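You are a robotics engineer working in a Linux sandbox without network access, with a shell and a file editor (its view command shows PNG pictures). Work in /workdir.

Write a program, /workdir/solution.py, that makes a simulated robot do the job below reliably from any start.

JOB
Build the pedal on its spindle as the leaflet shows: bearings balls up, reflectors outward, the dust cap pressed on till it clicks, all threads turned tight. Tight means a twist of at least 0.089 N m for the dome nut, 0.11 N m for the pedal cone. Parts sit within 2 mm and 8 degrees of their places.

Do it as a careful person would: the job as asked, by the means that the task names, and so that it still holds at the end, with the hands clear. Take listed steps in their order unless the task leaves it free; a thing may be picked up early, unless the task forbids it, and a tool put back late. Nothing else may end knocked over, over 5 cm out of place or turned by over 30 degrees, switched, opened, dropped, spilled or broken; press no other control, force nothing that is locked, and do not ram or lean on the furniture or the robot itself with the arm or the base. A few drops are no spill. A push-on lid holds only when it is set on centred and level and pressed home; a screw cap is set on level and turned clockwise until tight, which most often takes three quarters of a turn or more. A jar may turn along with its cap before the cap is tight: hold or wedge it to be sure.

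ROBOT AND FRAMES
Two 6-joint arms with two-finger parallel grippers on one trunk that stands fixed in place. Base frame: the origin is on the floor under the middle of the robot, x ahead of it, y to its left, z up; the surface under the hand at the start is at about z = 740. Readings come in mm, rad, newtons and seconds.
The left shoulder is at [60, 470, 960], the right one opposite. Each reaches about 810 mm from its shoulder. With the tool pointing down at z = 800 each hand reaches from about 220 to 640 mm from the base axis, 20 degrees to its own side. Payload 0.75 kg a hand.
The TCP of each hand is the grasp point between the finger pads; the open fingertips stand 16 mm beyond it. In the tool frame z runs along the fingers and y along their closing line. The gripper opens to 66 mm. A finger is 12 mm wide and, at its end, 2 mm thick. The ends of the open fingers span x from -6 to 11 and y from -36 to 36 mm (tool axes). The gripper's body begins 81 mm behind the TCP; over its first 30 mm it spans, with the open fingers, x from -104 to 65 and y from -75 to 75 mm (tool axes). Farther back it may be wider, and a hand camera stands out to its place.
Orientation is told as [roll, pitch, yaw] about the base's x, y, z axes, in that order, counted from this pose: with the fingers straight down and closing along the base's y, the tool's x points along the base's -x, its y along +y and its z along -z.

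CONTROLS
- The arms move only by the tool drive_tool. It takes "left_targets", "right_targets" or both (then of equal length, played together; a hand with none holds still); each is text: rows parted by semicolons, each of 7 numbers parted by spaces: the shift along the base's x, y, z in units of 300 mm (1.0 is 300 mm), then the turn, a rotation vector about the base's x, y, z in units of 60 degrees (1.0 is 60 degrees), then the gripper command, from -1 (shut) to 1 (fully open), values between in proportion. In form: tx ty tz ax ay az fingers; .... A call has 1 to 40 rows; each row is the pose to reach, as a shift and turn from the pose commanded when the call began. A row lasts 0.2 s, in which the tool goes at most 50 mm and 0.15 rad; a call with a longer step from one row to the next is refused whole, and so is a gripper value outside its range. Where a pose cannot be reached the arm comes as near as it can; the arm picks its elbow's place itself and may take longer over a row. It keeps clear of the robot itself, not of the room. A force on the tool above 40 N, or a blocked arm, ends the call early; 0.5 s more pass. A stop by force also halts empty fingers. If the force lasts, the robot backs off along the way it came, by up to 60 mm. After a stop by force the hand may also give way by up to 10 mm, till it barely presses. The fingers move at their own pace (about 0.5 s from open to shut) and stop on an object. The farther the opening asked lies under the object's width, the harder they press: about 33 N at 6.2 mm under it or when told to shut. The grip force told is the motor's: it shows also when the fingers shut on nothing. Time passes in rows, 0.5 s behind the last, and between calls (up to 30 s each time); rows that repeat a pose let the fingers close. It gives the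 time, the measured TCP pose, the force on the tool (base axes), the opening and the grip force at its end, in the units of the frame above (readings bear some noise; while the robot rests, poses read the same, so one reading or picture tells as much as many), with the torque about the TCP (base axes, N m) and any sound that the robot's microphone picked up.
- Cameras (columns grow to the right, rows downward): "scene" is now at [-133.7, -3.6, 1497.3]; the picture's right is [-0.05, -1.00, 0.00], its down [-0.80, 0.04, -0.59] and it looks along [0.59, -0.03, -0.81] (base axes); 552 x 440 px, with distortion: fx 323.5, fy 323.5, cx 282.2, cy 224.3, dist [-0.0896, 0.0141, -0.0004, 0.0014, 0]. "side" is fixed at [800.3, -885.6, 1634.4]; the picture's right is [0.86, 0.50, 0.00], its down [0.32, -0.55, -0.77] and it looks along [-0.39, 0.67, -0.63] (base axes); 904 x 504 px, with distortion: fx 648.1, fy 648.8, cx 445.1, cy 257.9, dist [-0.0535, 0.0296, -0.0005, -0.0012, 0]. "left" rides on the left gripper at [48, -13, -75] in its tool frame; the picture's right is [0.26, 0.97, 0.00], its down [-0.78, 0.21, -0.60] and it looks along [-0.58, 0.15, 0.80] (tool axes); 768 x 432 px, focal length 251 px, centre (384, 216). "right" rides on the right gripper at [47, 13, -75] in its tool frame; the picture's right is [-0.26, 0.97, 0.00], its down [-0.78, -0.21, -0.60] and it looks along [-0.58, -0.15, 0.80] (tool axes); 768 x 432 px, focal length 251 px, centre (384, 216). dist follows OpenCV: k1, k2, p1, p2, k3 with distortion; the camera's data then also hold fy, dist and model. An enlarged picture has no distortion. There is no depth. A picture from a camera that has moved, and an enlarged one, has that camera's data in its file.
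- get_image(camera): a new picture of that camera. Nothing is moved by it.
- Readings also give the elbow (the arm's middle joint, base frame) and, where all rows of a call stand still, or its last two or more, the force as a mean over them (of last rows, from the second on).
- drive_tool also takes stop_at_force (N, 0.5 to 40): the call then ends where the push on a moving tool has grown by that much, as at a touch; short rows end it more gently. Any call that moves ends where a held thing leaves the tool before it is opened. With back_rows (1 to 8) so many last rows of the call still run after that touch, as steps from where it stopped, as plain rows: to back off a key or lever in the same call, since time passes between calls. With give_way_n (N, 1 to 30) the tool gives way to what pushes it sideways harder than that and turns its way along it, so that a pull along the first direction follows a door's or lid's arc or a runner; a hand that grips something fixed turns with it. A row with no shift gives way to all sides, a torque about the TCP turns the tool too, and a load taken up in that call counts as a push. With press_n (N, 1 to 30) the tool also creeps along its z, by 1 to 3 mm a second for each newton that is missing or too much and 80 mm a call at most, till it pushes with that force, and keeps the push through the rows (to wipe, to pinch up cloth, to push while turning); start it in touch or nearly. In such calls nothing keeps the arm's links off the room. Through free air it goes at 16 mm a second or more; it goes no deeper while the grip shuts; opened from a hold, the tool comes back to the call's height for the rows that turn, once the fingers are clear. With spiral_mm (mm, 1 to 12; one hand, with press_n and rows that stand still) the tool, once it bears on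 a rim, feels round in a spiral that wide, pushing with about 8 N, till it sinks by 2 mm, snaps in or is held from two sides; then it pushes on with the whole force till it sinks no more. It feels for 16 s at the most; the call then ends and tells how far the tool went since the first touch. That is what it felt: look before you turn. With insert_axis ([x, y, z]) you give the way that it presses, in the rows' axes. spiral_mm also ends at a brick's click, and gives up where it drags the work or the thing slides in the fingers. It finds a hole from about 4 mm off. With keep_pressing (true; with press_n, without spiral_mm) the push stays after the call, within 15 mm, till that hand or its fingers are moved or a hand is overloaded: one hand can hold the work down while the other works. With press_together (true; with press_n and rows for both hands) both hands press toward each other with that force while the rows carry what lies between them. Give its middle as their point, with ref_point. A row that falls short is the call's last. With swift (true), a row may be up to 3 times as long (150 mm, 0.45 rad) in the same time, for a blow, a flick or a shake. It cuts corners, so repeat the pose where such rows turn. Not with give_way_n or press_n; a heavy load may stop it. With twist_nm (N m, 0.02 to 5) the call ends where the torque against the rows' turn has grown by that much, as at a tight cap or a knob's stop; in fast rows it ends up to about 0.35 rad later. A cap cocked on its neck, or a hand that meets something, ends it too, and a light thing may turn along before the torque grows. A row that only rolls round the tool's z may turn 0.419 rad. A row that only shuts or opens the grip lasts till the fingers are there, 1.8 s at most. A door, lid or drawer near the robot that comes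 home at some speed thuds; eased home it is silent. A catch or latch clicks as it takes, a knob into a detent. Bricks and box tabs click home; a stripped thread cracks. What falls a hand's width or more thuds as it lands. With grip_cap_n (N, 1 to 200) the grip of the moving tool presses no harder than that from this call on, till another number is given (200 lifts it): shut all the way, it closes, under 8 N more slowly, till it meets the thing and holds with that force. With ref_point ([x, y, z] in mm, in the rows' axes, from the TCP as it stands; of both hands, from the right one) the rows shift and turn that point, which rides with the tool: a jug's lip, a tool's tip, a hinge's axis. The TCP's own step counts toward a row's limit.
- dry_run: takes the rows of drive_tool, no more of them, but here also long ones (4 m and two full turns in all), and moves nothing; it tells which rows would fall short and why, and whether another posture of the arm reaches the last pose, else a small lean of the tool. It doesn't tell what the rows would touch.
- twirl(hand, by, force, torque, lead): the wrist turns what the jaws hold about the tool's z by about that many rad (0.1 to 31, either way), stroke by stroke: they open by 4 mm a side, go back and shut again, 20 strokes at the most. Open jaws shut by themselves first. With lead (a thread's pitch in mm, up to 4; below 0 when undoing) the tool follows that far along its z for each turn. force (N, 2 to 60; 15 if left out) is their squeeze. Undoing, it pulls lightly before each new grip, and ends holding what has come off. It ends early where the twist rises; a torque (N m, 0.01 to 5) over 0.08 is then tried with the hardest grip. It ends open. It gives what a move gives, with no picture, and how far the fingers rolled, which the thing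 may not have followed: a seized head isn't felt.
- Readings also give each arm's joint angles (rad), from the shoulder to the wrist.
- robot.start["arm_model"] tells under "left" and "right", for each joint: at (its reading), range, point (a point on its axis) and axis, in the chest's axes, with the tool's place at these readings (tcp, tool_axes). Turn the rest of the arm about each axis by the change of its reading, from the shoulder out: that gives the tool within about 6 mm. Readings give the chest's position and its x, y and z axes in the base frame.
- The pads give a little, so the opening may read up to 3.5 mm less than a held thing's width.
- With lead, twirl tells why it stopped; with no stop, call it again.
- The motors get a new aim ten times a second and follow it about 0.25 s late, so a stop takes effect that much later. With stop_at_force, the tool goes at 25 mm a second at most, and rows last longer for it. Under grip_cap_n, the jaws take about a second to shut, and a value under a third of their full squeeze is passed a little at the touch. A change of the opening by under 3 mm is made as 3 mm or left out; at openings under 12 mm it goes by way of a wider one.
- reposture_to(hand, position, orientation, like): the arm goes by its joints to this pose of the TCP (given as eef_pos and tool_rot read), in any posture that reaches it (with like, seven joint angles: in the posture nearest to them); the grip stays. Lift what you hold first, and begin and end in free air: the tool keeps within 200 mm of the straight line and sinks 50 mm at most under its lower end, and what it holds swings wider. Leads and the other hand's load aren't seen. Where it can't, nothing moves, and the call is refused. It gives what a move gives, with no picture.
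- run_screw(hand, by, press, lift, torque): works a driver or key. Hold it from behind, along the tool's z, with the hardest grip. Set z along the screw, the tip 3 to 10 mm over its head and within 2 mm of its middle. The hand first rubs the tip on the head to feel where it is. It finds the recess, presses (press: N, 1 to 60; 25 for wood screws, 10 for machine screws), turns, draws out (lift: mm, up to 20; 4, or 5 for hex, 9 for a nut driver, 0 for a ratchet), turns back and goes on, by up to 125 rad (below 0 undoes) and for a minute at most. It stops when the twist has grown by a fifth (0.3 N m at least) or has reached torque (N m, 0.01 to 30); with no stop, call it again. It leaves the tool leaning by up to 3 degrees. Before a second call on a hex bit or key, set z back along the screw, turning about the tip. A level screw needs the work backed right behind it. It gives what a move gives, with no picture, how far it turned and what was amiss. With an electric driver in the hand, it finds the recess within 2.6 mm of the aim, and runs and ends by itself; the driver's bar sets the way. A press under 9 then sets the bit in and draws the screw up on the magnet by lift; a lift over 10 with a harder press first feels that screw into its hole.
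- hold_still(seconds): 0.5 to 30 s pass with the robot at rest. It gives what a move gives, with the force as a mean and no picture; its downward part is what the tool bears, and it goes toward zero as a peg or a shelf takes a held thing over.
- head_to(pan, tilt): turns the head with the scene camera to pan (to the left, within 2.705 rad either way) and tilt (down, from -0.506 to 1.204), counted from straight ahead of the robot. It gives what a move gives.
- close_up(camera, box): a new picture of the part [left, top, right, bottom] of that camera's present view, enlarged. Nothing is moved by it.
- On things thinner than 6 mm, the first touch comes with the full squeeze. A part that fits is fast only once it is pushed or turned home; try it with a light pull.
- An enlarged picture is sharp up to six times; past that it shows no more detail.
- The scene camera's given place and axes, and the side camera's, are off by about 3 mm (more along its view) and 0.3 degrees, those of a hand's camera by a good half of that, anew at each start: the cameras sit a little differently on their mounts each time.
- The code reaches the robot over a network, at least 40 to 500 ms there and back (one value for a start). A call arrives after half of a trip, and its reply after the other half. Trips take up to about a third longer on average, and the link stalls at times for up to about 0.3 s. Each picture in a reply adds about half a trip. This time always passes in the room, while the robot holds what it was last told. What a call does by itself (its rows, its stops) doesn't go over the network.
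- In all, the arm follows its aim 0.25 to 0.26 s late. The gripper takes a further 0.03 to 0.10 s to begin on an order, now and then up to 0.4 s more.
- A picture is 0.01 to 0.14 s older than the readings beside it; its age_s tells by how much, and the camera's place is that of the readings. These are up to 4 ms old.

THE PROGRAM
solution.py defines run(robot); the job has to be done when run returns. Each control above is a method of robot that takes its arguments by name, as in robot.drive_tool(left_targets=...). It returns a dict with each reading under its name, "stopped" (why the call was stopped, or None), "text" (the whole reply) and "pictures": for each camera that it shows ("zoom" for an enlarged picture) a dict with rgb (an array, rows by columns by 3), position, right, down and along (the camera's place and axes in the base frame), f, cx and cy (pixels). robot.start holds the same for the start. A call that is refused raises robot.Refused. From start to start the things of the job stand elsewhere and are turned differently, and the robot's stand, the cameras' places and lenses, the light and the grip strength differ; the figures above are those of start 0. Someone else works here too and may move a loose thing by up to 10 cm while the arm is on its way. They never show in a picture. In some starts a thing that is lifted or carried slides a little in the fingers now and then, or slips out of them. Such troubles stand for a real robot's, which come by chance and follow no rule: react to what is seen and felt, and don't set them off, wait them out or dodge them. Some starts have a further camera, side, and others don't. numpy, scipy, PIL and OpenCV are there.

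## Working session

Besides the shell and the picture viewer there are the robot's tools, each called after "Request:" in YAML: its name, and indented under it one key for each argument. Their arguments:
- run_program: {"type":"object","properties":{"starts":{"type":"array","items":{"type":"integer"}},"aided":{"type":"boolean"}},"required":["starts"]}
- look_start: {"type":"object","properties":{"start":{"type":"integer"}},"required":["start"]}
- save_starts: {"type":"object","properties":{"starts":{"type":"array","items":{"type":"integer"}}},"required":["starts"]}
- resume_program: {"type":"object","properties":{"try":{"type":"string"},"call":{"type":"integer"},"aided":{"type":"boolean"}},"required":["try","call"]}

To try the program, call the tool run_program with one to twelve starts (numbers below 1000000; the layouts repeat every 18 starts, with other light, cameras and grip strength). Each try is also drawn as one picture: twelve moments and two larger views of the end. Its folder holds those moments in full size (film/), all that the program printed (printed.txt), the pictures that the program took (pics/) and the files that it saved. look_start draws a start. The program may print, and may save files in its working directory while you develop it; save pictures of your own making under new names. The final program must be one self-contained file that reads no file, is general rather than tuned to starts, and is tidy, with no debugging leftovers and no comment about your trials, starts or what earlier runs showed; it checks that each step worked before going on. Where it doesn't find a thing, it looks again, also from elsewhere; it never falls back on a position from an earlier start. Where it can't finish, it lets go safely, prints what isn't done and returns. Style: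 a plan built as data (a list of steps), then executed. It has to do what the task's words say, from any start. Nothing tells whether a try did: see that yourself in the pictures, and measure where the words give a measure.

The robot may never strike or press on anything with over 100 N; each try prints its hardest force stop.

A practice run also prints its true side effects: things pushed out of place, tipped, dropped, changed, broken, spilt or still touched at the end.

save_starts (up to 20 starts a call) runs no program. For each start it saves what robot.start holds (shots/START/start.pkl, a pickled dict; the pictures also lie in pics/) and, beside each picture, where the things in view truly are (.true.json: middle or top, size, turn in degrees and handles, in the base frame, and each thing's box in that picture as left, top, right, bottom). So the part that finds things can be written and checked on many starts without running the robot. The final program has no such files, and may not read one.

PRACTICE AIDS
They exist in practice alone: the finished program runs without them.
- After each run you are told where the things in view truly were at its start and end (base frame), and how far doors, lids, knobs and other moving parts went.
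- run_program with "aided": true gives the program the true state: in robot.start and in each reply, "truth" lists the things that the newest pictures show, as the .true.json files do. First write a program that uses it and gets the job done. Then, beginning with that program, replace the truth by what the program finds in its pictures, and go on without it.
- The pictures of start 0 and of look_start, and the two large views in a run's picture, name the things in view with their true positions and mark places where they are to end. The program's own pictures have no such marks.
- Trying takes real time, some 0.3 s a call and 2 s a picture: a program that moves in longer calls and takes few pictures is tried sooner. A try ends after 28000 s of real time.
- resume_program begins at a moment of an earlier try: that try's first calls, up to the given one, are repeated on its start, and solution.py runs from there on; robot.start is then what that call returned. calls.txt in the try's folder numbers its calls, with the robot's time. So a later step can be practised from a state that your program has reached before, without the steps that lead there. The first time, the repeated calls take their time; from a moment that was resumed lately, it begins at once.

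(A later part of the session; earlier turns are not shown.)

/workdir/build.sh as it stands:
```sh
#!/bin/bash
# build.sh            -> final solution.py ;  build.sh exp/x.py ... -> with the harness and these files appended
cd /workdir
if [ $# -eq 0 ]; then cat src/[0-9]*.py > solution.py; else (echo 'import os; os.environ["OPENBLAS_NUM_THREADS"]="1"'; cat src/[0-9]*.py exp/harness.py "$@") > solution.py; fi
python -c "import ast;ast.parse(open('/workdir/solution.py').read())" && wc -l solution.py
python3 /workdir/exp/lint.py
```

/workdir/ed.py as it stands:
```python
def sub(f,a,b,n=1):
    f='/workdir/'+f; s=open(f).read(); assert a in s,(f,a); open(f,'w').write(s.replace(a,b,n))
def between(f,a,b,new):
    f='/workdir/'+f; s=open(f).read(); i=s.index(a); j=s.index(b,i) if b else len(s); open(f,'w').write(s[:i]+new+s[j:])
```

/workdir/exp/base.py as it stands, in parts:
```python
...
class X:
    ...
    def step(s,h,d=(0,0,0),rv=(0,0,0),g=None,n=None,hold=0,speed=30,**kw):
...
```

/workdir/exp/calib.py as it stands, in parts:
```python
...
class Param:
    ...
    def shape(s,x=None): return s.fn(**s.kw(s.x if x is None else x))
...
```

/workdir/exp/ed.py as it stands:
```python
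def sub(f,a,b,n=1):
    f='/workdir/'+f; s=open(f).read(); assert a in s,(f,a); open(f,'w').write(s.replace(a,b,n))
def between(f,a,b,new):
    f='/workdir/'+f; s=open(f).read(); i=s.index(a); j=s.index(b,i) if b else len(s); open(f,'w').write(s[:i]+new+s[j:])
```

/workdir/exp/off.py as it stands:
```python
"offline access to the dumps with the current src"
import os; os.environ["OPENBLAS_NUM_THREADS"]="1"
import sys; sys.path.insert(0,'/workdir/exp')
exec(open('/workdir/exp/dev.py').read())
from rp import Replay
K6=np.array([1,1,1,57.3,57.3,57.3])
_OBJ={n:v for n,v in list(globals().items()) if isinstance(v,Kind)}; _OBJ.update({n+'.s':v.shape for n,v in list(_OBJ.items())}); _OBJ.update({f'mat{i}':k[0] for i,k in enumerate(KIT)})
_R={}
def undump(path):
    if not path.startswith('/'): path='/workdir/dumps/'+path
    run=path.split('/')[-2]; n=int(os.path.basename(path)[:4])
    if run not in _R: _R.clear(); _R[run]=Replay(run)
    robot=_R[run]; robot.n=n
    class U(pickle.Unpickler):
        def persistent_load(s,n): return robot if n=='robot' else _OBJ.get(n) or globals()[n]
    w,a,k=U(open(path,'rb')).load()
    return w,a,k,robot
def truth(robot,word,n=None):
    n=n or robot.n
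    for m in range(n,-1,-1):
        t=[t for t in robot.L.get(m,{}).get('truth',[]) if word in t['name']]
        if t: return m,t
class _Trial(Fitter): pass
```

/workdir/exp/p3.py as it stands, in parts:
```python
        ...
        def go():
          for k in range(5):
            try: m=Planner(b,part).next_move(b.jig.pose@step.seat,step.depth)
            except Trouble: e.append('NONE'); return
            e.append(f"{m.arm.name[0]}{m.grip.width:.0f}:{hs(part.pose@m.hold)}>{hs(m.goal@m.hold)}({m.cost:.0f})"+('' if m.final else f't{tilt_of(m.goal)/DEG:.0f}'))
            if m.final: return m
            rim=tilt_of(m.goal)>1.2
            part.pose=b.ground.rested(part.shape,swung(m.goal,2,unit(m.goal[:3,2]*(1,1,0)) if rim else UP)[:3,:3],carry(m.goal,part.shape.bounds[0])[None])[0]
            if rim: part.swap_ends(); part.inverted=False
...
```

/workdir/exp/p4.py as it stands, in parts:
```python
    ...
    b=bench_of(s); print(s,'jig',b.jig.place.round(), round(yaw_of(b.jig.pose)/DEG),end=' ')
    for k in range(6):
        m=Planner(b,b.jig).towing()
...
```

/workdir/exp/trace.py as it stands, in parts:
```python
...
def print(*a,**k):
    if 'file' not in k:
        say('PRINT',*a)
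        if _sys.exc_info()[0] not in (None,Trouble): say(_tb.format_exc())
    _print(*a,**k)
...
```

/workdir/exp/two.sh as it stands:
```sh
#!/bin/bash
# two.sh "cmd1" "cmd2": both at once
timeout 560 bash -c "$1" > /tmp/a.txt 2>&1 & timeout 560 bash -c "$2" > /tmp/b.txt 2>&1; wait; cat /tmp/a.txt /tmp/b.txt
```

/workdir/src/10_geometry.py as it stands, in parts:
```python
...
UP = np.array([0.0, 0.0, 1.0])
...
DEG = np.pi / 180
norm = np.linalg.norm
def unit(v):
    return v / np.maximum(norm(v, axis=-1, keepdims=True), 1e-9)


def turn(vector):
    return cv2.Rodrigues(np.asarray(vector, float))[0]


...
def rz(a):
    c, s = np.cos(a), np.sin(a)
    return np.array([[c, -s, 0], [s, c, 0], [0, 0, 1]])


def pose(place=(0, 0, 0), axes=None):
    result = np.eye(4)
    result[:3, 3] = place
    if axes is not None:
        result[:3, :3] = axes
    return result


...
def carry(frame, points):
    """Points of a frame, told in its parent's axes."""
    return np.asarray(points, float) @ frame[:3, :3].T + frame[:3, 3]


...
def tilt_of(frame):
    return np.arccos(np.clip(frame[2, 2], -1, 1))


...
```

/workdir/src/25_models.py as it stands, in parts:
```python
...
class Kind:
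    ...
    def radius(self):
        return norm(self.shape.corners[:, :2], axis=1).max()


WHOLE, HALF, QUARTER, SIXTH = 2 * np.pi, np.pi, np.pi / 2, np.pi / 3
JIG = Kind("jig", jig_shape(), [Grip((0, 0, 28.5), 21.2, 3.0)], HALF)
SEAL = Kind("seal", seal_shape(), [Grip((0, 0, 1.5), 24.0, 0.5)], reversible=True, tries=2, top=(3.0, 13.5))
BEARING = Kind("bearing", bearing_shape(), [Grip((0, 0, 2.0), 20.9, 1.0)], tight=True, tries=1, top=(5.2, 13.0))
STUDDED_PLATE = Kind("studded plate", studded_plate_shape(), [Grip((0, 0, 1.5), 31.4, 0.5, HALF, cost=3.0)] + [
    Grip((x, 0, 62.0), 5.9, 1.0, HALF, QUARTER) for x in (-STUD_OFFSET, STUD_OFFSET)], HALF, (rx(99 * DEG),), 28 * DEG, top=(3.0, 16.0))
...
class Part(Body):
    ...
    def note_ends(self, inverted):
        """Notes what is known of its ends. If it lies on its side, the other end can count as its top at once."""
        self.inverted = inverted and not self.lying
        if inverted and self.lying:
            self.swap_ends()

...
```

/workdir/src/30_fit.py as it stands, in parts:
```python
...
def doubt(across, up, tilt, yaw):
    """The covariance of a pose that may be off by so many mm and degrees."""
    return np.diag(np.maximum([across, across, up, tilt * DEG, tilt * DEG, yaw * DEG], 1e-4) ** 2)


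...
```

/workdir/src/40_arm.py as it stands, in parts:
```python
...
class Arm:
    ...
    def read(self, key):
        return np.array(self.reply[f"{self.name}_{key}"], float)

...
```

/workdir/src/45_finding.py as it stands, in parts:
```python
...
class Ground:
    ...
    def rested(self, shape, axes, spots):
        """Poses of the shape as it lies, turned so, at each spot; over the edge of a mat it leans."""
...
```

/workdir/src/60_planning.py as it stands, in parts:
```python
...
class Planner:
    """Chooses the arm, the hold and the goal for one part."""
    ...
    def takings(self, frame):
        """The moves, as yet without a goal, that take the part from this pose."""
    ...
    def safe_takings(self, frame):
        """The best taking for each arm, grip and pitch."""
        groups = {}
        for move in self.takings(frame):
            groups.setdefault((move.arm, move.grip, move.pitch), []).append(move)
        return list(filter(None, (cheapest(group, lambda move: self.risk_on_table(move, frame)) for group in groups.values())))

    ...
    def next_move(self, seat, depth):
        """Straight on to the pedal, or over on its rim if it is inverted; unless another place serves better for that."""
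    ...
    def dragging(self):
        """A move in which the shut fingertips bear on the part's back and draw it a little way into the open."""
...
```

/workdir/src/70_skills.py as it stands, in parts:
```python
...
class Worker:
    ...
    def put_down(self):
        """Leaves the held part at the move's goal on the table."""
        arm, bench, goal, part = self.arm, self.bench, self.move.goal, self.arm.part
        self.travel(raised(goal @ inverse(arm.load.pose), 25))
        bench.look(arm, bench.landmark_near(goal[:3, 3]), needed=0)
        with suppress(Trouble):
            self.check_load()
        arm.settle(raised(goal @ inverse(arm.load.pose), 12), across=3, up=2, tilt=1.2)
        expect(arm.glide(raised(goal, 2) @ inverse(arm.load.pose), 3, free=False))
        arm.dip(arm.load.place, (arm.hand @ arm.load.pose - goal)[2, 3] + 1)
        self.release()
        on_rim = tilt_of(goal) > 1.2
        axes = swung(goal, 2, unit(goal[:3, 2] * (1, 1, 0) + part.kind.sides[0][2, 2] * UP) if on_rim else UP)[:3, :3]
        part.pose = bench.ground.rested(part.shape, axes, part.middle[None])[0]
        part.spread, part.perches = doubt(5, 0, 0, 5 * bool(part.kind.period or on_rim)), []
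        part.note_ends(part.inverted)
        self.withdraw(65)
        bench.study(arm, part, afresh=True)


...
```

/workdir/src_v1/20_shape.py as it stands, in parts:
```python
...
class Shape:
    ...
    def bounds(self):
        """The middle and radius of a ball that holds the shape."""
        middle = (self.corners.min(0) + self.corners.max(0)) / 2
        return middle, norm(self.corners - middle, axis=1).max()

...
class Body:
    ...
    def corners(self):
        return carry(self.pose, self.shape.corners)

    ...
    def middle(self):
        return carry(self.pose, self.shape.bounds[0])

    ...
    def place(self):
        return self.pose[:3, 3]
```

```bash
cd /workdir && cat exp/trace.py exp/e10.py exp/p5.py; grep -a "no way to take" runs/042_*/say.txt runs/042_*/printed.txt 2>/dev/null | cut -c1-140 | sort | uniq -c | head -20
```

```text
# ---- tracing (development only)
import traceback as _tb
K6=np.array([1,1,1,57.3,57.3,57.3])
def _f(v,n=1): return '['+' '.join(f'{x:.{n}f}' for x in np.ravel(v))+']'
def _hs(h): return f"lean{np.degrees(np.arccos(min(1,-h[2,2])))*(1 if h[2,0]<=0 else -1):.0f} az{np.degrees(np.arctan2(-h[0,1],h[1,1])):.0f}"
def _tr(part,frame):
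    c=[t for t in Rec.truth if part.name.split()[-1] in t['name']]
    if not c: return ''
    t=min(c,key=lambda t:norm(t['centre']-carry(frame,part.shape.bounds[0]))); j=[u for u in Rec.truth if 'spindle' in u['name']]
    return 'TRUE '+_f(np.array(t['centre'])-([*j[0]['centre'][:2],740] if j else 0),0)+f" tilt {t['tilt']} yaw {wrap(t['yaw']-(j[0]['yaw'] if j else 0),360):.0f}"
def _wrap(cls,name,before=None,after=None):
    fn=getattr(cls,name)
    def w(self,*a,**k):
        st=before(self,*a,**k) if before else None
        r=fn(self,*a,**k)
        if after: after(self,r,st,*a,**k)
        return r
    setattr(cls,name,w)
def _draw(sight,bodies,others,tag,k=-1):
    p=sight.pictures[k]; im=cv2.cvtColor(p.rgb,cv2.COLOR_RGB2BGR)
    for b in bodies:
        for u in sight.samples(b,p,[*bodies,*others])[1]: cv2.circle(im,tuple(int(v) for v in np.round(u*16)),14,(0,255,0),-1,cv2.LINE_AA,4)
    _os.makedirs('ov',exist_ok=True); cv2.imwrite(f'ov/{Rec.n:04d}_{tag}.jpg',im,[1,80])
def _look(b,sight,h0,arm,anchor,*a,**k):
    say(f' look {anchor.name or "mat"} {anchor.support:.2f}',_f(difference(arm.hand,h0)*K6)); _draw(sight,[anchor],b.bodies(),'w',0)
_wrap(Bench,'look',lambda b,arm,*a,**k:arm.hand,_look)
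def _refit(b,r,st,sight,part,*a,**k):
    say(f'  refit {part.name} {r.support:.2f}',_f(difference(r.pose,part.pose)*K6)); _draw(sight,[r],b.bodies(part),'r')
_wrap(Bench,'refit',None,_refit)
def _match(b,r,st,part,sight,*a,**k):
    say(f'  match {part.name} {r.support:.2f}',_f(r.place,0),f'tilt {tilt_of(r.pose)/DEG:.0f}'); _draw(sight,[r],b.bodies(part),'m'+part.name[:3])
_wrap(Bench,'match',None,_match)
_so=settle_on
def settle_on(sight,bodies,mover,others=(),**k):
    p=mover.pose; r=_so(sight,bodies,mover,others,**k)
    if norm(sight.pose[:3,3])<150:
        say(f'  inhand {getattr(mover,"name","mount")} {r:.2f}',_f(difference(mover.pose,p)*K6),'at',_f(mover.pose[:3,3])); _draw(sight,bodies,others,'h')
    return r
def _plan(p,m,t,*a,**k):
    if m: say(f'PLAN {p.part.name}: {m.arm.name} w{m.grip.width} pitch{m.pitch/DEG:.0f} pick {_hs(p.part.pose@m.hold)} put {_hs(m.goal@m.hold)} at {_f(m.goal[:3,3],0)} final={m.final} cost {m.cost:.1f} cpu {_time.process_time()-t:.1f}')
for _n in('next_move','towing','putting_away'): _wrap(Planner,_n,lambda *a,**k:_time.process_time(),_plan)
_wrap(Arm,'settle',lambda *a,**k:Rec.n,lambda arm,r,n,goal,point=(0,0,FINGER_TIP),*a,**k:say(f'  settle {Rec.n-n}',_f(arm.miss(goal,point)*K6)))
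_wrap(Arm,'glide',None,lambda arm,r,n,goal,*a,**k:say('  glide',_f(arm.miss(goal,(0,0,12))*K6),'F',_f(arm.read('wrist_force'),0),arm.gap,*([f"push {-k['push'][2]:.0f} z {carry(arm.hand,(3.5,0,16.5))[2]-740:.1f}"] if 'push' in k else [])))
_wrap(Arm,'set_fingers',lambda arm,*a,**k:arm.hand,lambda arm,r,h,o,**k:say(f'  fingers {o:.1f} -> {arm.gap} {arm.read("gripper_force")}N',_f(difference(arm.hand,h)*K6)))
_wrap(Fitter,'inspect',None,lambda w,seat,st,*a,**k:say('  >> off seat',_f(difference(w.arm.hand@w.arm.load.pose,w.seat)*K6),'gates',[round(g.z-w.step.z,1) for g in w.step.gates],_tr(w.arm.part,w.arm.hand@w.arm.load.pose)))
_wrap(Worker,'travel',lambda *a:_time.process_time(),lambda w,r,t,goal:say('  travel',_f(goal[:3,3],0),'miss',_f(w.arm.miss(goal,(0,0,0))*K6,0),f'cpu {_time.process_time()-t:.1f}'))
_wrap(Arm,'go_home',None,lambda arm,r,st:say('  bands',_f(arm.bands.errors*1e3)))
_wrap(Fitter,'unseated',None,lambda w,r,st,h:say(f'  SEATED {r:.1f} from {h:.0f}',w.part.name,f'{w.part.support:.2f}',_f(difference(w.part.pose,w.seat)*K6),_tr(w.part,w.part.pose)))
_wrap(Fitter,'push_down',None,lambda w,r,st,goal,*a:say('  NOTE pushed',_f(w.arm.miss(goal,(0,0,16))*K6),_f(w.arm.read('wrist_force'),0)))
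_wrap(Arm,'roll',None,lambda arm,r,st,angle,*a,**k:say(f'  roll {angle:.2f} q6 {arm.q[5]:.3f} tw {arm.twist:.2f}',arm.gap,r or ''))
def _trouble(self,msg): Exception.__init__(self,msg); say('TROUBLE',msg)
Trouble.__init__=_trouble
class _P(_pickle.Pickler):
    def persistent_id(s,o):
        if isinstance(o,Rec): return 'robot'
        if isinstance(o,type) and globals().get(o.__name__) is o and o.__module__==Body.__module__: return o.__name__
        return _IDS.get(id(o))
_OBJ={n:v for n,v in list(globals().items()) if isinstance(v,Kind)}; _OBJ.update({n+'.s':v.shape for n,v in list(_OBJ.items())}); _OBJ.update({f'mat{i}':k[0] for i,k in enumerate(KIT)}); _IDS={id(v):n for n,v in _OBJ.items()}
def snapshot(bench,tag):
    Rec.since=Rec.n
    for l in [bench.lens]+[a.lens for a in bench.arms]: l.rgb=l.light=l.tensor=None
    for a in bench.arms: a.reply={k:v for k,v in a.reply.items() if k!='pictures'}
    with open(f'snap_{Rec.n}.pkl','wb') as f: _P(f).dump((bench,tag,Rec.n))
    say(f'===== {tag} {PLAN[tag].title} real {_time.time()-_T0:.0f} cpu {_time.process_time():.0f}')
def restore(robot,path):
    class U(_pickle.Unpickler):
        def persistent_load(s,n): return robot if n=='robot' else _OBJ.get(n) or globals()[n]
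    bench,tag,Rec.n=U(open('/workdir/runs/'+path,'rb')).load(); return bench,tag
_wrap(Worker,'carry_out',lambda w:snapshot(w.bench,PLAN.index(w.step)))
_wrap(Fitter,'recover',lambda w,a:say('RECOVER',a,_tr(w.part,w.part.pose)))
_wrap(Worker,'put_down',lambda w:w.arm.part,lambda w,r,part:say('  PUT',_f(part.place,0),f'tilt {tilt_of(part.pose)/DEG:.0f}',_tr(part,part.pose)))
def _track(b,r,st): say('TRACK',*[_f(difference(l.pose,p)[[0,1,5]]*[1,1,57.3],0) for l,p in zip([b.jig,*b.ground.mats],st)],'jig at',_f(b.jig.place[:2],0),f'{yaw_of(b.jig.pose)/DEG:.0f}',[(t['centre'][:2],t['yaw']) for t in Rec.truth if 'spindle' in t['name']],_SUP[-6:])
_SUP=[]
_wrap(Finder,'refine',None,lambda f,r,st,*a,**k:_SUP.append(round(float(r.support),2)))
_wrap(Bench,'track_landmarks',lambda b:[_SUP.clear()]and[l.pose for l in [b.jig,*b.ground.mats]],_track)
_print=print
def print(*a,**k):
    if 'file' not in k:
        say('PRINT',*a)
        if _sys.exc_info()[0] not in (None,Trouble): say(_tb.format_exc())
    _print(*a,**k)
_wrap(Screwer,'turn_home',None,lambda w,r,st:say('  NOTE turn_home',r,f'turns {w.turns:.2f}',_tr(w.part,w.part.pose)))
_wrap(Screwer,'stroke',None,lambda w,r,st:say('  stroke',bool(r),f'turns {w.turns:.2f}',_f(w.offset),_tr(w.part,w.part.pose)))
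_wrap(Screwer,'tighten',None,lambda w,r,st:say('  NOTE tighten',r,f'{w.arm.twist:.2f}',_tr(w.part,w.part.pose)))
_run=run
def run(robot):
    try: _run(Rec(robot))
    except Exception: say(_tb.format_exc())
"p5.py N steps..: planner on randomly dropped parts"
exec(open('/workdir/exp/off.py').read())
import glob,re
def snap(path):
    class U(pickle.Unpickler):
        def persistent_load(s,n): return None if n=='robot' else _OBJ.get(n) or globals()[n]
    return U(open(path,'rb')).load()[0]
rng=np.random.default_rng(1)
for st in map(int,sys.argv[2:]):
    F=[f'{d}/snap_{m[1]}.pkl' for d in sorted(glob.glob('/workdir/runs/041*')) for m in re.finditer(rf'\[(\d+)\] ===== {st} ',open(d+'/say.txt').read())]
    step=PLAN[st]; kind=step.kind; out=[]; t0=time.process_time()
    for i in range(int(sys.argv[1])):
        rng=np.random.default_rng(i+100*st)
        b=snap(F[i%len(F)]); part=step.worker(b,step).part; room=Room(b,part)
        ways=list(kind.sides) or [np.eye(3)]; p0=part.place
        while True:
            u=rng.random(); spot=p0*u+b.jig.place*(1-u)+np.r_[rng.normal(0,35,2),0]
            part.pose=b.ground.rested(kind.shape,rz(rng.random()*7)@ways[rng.integers(len(ways))],spot[None])[0]
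            if room.gap(part.moved(raised(part.pose,1)),5)>0.3 and spot[0]>230: break
        s=f'({spot[0]:.0f},{spot[1]:.0f},{np.degrees(np.arctan2(part.pose[1,2],part.pose[0,2])):.0f})'
        try:
            for k in range(5):
                m=Planner(b,part).next_move(b.jig.pose@step.seat,step.depth); s+=f'{m.arm.name[0]}{m.cost:.0f}'
                if m.final: break
                g=m.goal; on=tilt_of(g)>1.2
                part.pose=b.ground.rested(part.shape,swung(g,2,unit(g[:3,2]*(1,1,0)+kind.sides[0][2,2]*UP) if on else UP)[:3,:3],carry(g,part.shape.bounds[0])[None])[0]; part.note_ends(part.inverted)
            else: s+='LOOP'
        except Trouble: s+='FAIL'
        out.append(s)
    print(kind.name,f'fail {sum("FAIL" in s or "LOOP" in s for s in out)}/{len(out)} cpu {time.process_time()-t0:.0f}',*out,flush=True)
      6 runs/042_start73/printed.txt:fit the first reflector: no way to take the reflector was found
      4 runs/042_start73/printed.txt:fit the outer plate: no way to take the outer plate was found
      7 runs/042_start73/printed.txt:fit the second reflector: no way to take the reflector was found
      1 runs/042_start73/say.txt:[1333] PRINT fit the first reflector: no way to take the reflector was found
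      1 runs/042_start73/say.txt:[1333] TROUBLE no way to take the reflector was found
      1 runs/042_start73/say.txt:[1343] PRINT fit the first reflector: no way to take the reflector was found
      1 runs/042_start73/say.txt:[1343] TROUBLE no way to take the reflector was found
      1 runs/042_start73/say.txt:[1357] PRINT fit the first reflector: no way to take the reflector was found
      1 runs/042_start73/say.txt:[1357] TROUBLE no way to take the reflector was found
      1 runs/042_start73/say.txt:[1368] PRINT fit the first reflector: no way to take the reflector was found
      1 runs/042_start73/say.txt:[1368] TROUBLE no way to take the reflector was found
      1 runs/042_start73/say.txt:[1378] PRINT fit the first reflector: no way to take the reflector was found
      1 runs/042_start73/say.txt:[1378] TROUBLE no way to take the reflector was found
      1 runs/042_start73/say.txt:[1392] PRINT fit the first reflector: no way to take the reflector was found
      1 runs/042_start73/say.txt:[1392] TROUBLE no way to take the reflector was found
      1 runs/042_start73/say.txt:[1395] PRINT fit the second reflector: no way to take the reflector was found
      1 runs/042_start73/say.txt:[1395] TROUBLE no way to take the reflector was found
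      1 runs/042_start73/say.txt:[1404] PRINT fit the second reflector: no way to take the reflector was found
      1 runs/042_start73/say.txt:[1404] TROUBLE no way to take the reflector was found
      1 runs/042_start73/say.txt:[1413] PRINT fit the second reflector: no way to take the reflector was found
```

```bash
cd /workdir && cat > _e.py <<'EOF'
from ed import *
sub('exp/trace.py',"for _n in('next_move','towing','putting_away')","for _n in('next_move','towing','putting_away','dragging')")
sub('exp/p5.py',"""                m=Planner(b,part).next_move(b.jig.pose@step.seat,step.depth); s+=""","""                try: m=Planner(b,part).next_move(b.jig.pose@step.seat,step.depth)
                except HemmedIn:
                    t1=time.process_time(); m=Planner(b,part).dragging(); s+=f'D{time.process_time()-t1:.0f}'
                    part.pose=b.ground.rested(part.shape,part.pose[:3,:3],carry(m.goal,part.shape.bounds[0])[None])[0]; continue
                s+=""")
sub('exp/p5.py',"for k in range(5):","for k in range(6):")
sub('exp/p5.py',"cpu {time.process_time()-t0:.0f}',*out","cpu {time.process_time()-t0:.0f}',*[s for s in out if 'D' in s or 'L' in s]")
EOF
python3 _e.py; cd exp; timeout 560 ./two.sh "python3 p5.py 14 2 8 13" "python3 p5.py 14 6 10 5"
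```

```text
seal fail 0/14 cpu 3
reflector fail 2/14 cpu 69 (411,50,133)D0l12D0D0D0D0LOOP (392,-147,124)r7D0D0D0D0D0LOOP
dome nut fail 0/14 cpu 32
tread block fail 0/14 cpu 47
outer plate fail 0/14 cpu 1 (460,254,0)D0l2
barrel fail 0/14 cpu 40
```

```bash
cd /workdir/exp && cat > p8.py <<'EOF'
import sys; sys.argv=['x','14','8']
s=open('/workdir/exp/p5.py').read()
s=s.replace("        try:\n            for k","        if not s.startswith(('(411,50','(392,-147')): continue\n        try:\n            for k").replace("                    t1=time","""                    P=Planner(b,part); T=P.safe_takings(part.pose); print(k,part.place.round(),part.pose[:3,2].round(2),len(list(P.takings(part.pose))),[(m.arm.name[0],m.grip.point[2],m.grip.width,round(m.pitch/DEG)) for m in T])
                    t1=time""").replace("                if m.final: break","                print('  move',m.arm.name,m.grip.point,m.pitch/DEG,m.goal[:3,3].round(),m.goal[:3,2].round(2))\n                if m.final: break")
exec(s)
EOF
python3 p8.py 2>&1 | cut -c1-420
```

```text
0 [432.  29. 755.] [-0.67  0.71 -0.2 ] 14 []
  move left (0, 0, 30.0) -95.0 [ 360. -101.  764.] [-0.67  0.71 -0.2 ]
2 [ 361. -102.  752.] [-0.69  0.73  0.  ] 0 []
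3 [ 361. -126.  752.] [-0.69  0.73  0.  ] 0 []
4 [ 373. -147.  752.] [-0.69  0.73  0.  ] 0 []
5 [ 361. -126.  752.] [-0.69  0.73  0.  ] 0 []
  move right (0, 0, 53.0) -100.0 [393. -16. 754.] [ 0.55 -0.81 -0.19]
1 [393. -15. 743.] [ 0.56 -0.83  0.  ] 0 []
2 [381. -36. 743.] [ 0.56 -0.83  0.  ] 0 []
3 [393. -57. 743.] [ 0.56 -0.83  0.  ] 0 []
4 [381. -78. 743.] [ 0.56 -0.83  0.  ] 0 []
5 [402. -66. 743.] [ 0.56 -0.83  0.  ] 0 []
reflector fail 2/2 cpu 32 (411,50,133)D0l12D0D0D0D0LOOP (392,-147,124)r7D0D0D0D0D0LOOP
```

```bash
cd /workdir && cat src/10_geometry.py
```

```text
"""Builds the bicycle pedal on its spindle.

Things are found by fitting models of their edges to the pictures. The two mats and the jig
serve as landmarks that tell where a hand really is, and each part is steered onto its place by
eye. Lengths are in mm and angles in rad; a pose is a 4 x 4 matrix.
"""
import itertools
from contextlib import suppress
from dataclasses import dataclass, field, replace
from functools import cache, cached_property

import cv2
import numpy as np
from scipy.linalg import block_diag
from scipy.spatial import ConvexHull, KDTree
from scipy.spatial.transform import Rotation

# ---------------------------------------------------------------- geometry

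UP = np.array([0.0, 0.0, 1.0])
TOOL_DOWN = np.diag([-1.0, 1.0, -1.0])
DEG = np.pi / 180
norm = np.linalg.norm


def unit(v):
    return v / np.maximum(norm(v, axis=-1, keepdims=True), 1e-9)


def turn(vector):
    return cv2.Rodrigues(np.asarray(vector, float))[0]


def turn_vector(matrix):
    return Rotation.from_matrix(matrix).as_rotvec()


def rx(a):
    c, s = np.cos(a), np.sin(a)
    return np.array([[1, 0, 0], [0, c, -s], [0, s, c]])


def ry(a):
    c, s = np.cos(a), np.sin(a)
    return np.array([[c, 0, s], [0, 1, 0], [-s, 0, c]])


def rz(a):
    c, s = np.cos(a), np.sin(a)
    return np.array([[c, -s, 0], [s, c, 0], [0, 0, 1]])


def pose(place=(0, 0, 0), axes=None):
    result = np.eye(4)
    result[:3, 3] = place
    if axes is not None:
        result[:3, :3] = axes
    return result


def upright(x, y, z, yaw=0.0):
    return pose((x, y, z), rz(yaw))


def inverse(frame):
    return pose(-frame[:3, :3].T @ frame[:3, 3], frame[:3, :3].T)


def carry(frame, points):
    """Points of a frame, told in its parent's axes."""
    return np.asarray(points, float) @ frame[:3, :3].T + frame[:3, 3]


def nudged(frame, twist):
    """The frame shifted by twist[:3] and turned about its own origin by twist[3:]."""
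    return pose(frame[:3, 3] + twist[:3], turn(twist[3:]) @ frame[:3, :3])


def shifted(frame, shift):
    return pose(frame[:3, 3] + shift, frame[:3, :3])


def raised(frame, height):
    return shifted(frame, height * UP)


def difference(frame, origin):
    """The twist that nudges origin into frame."""
    return np.r_[frame[:3, 3] - origin[:3, 3], turn_vector(frame[:3, :3] @ origin[:3, :3].T)]


def yaw_of(frame):
    return np.arctan2(frame[1, 0] - frame[0, 1], frame[0, 0] + frame[1, 1])


def tilt_of(frame):
    return np.arccos(np.clip(frame[2, 2], -1, 1))


def wrap(angle, period=2 * np.pi):
    return (angle + period / 2) % period - period / 2


def heading(angle):
    return np.array([np.cos(angle), np.sin(angle), 0.0])


def tool_axes(azimuth, lean=0.0):
    """Fingers down and closing level; they lean toward the azimuth, away from the camera."""
    return rz(azimuth) @ ry(-lean) @ TOOL_DOWN


def around(point, radius):
    return np.asarray(point) + radius * np.vstack([np.eye(3), -np.eye(3)])


def box(length, width, height):
    """The corners of a box that stands on the origin."""
    return np.array(list(itertools.product((-length / 2, length / 2), (-width / 2, width / 2), (0, height))))


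def swung(frame, axis, direction):
    """The frame turned the shortest way that brings one of its axes to the direction."""
    across = np.cross(frame[:3, axis], direction)
    return nudged(frame, np.r_[0, 0, 0, unit(across) * np.arctan2(norm(across), frame[:3, axis] @ direction)])
```

```bash
cd /workdir && cat > _e.py <<'EOF'
from ed import *
between('src/10_geometry.py','def swung(',None,'''def swing(start, end):
    """The shortest turn from one direction to another."""
    across = np.cross(start, end)
    return turn(unit(across) * np.arctan2(norm(across), np.dot(start, end)))


def swung(frame, axis, direction):
    """The frame turned the shortest way that brings one of its axes to the direction."""
    return pose(frame[:3, 3], swing(frame[:3, axis], direction) @ frame[:3, :3])


''')
sub('src/25_models.py','''        return norm(self.shape.corners[:, :2], axis=1).max()

''','''        return norm(self.shape.corners[:, :2], axis=1).max()

    def settled(self, axes):
        """How it comes to rest when it is let go turned so."""
        ups = [rz(yaw) @ rest[2] for rest in (np.eye(3), *self.sides) for yaw in np.arange(0, WHOLE - 0.01, self.period or DEG)]
        return swing(axes @ max(ups, key=lambda up: up @ axes[2]), UP) @ axes

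''')
between('src/70_skills.py','        on_rim = tilt_of(goal) > 1.2','        part.note_ends(part.inverted)','''        part.pose = bench.ground.rested(part.shape, part.kind.settled(goal[:3, :3]), part.middle[None])[0]
        part.spread, part.perches = doubt(5, 0, 0, 5 * bool(part.kind.period or part.lying)), []
''')
between('exp/p5.py','                g=m.goal; on=','            else: s+=','''                g=m.goal; part.pose=b.ground.rested(part.shape,kind.settled(g[:3,:3]),carry(g,part.shape.bounds[0])[None])[0]; part.note_ends(part.inverted)
''')
EOF
python3 _e.py; cd exp; python3 p8.py 2>&1 | cut -c1-300; cd ..; cat exp/e10.py | head; cat exp/harness.py; df -h /workdir | tail -1
```

```text
0 [432.  29. 755.] [-0.67  0.71 -0.2 ] 14 []
  move left (0, 0, 30.0) -95.0 [ 360. -101.  764.] [-0.67  0.71 -0.2 ]
  move right (0, 0, 30.0) -45.0 [340.  60. 740.] [0. 0. 1.]
  move left (0, 0, 53.0) 0.0 [309. 159. 791.] [0.   0.01 1.  ]
  move right (0, 0, 53.0) -100.0 [393. -16. 754.] [ 0.55 -0.81 -0.19]
  move right (0, 0, 53.0) -50.0 [298. -52. 791.] [0. 0. 1.]
reflector fail 0/2 cpu 14 (411,50,133)D0l12r10l0
_run=run
def run(robot):
    try: _run(Rec(robot))
    except Exception: say(_tb.format_exc())


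# ================= development harness
import os as _os, pickle as _pickle, time as _time, sys as _sys
START = int(_os.getcwd().split('start')[-1]) if 'start' in _os.getcwd() else -1
_T0 = _time.time()
np.set_printoptions(suppress=True, linewidth=200, precision=2)
cv2.setNumThreads(1)
def say(*a):
    with open('say.txt', 'a') as f: print(f'[{Rec.n}]', *a, file=f)
class Rec:
    n = since = 0
    truth = []
    def __init__(s, robot):
        s._r = robot; s.start = robot.start; s.Refused = robot.Refused; s._rec('start', {}, robot.start)
    def _rec(s, name, kw, r):
        e = {k: v for k, v in r.items() if k != 'pictures'}; e.update(call=name, kw=kw, n=Rec.n, real=_time.time() - _T0, cpu=_time.process_time())
        e['pics'] = {c: {**{k: v for k, v in p.items() if k != 'rgb'}, 'png': cv2.imencode('.jpg', p['rgb'], [cv2.IMWRITE_JPEG_QUALITY, 93, cv2.IMWRITE_JPEG_SAMPLING_FACTOR, cv2.IMWRITE_JPEG_SAMPLING_FACTOR_444])[1]} for c, p in r.get('pictures', {}).items()}
        if 'truth' in r: Rec.truth = r['truth']
        with open('log.pkl', 'ab') as f: _pickle.dump(e, f)
    def __getattr__(s, name):
        def call(**kw):
            if _os.path.exists('STOP') or _os.path.exists('/workdir/STOP'): raise KeyError('stopped by hand')
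            if _time.time() - _T0 > 10000 or Rec.n - Rec.since > 750: raise KeyError('out of real time')
            r = getattr(s._r, name)(**kw); Rec.n += 1; s._rec(name, kw, r)
            odd = [l for l in r['text'].split('\n') if not l.startswith(('left', 'right', 'time_s', 'chest', 'head', 'stops so far'))] if name not in ('get_image', 'close_up') else []
            if odd: say('  !', name, ' | '.join(odd)[:400])
            return r
        return call
/dev/vda        252G   15G   67G  19% /
```

```bash
cd /workdir
rm -f STOP; ./build.sh exp/trace.py exp/e10.py
```

```text
2742 solution.py
```

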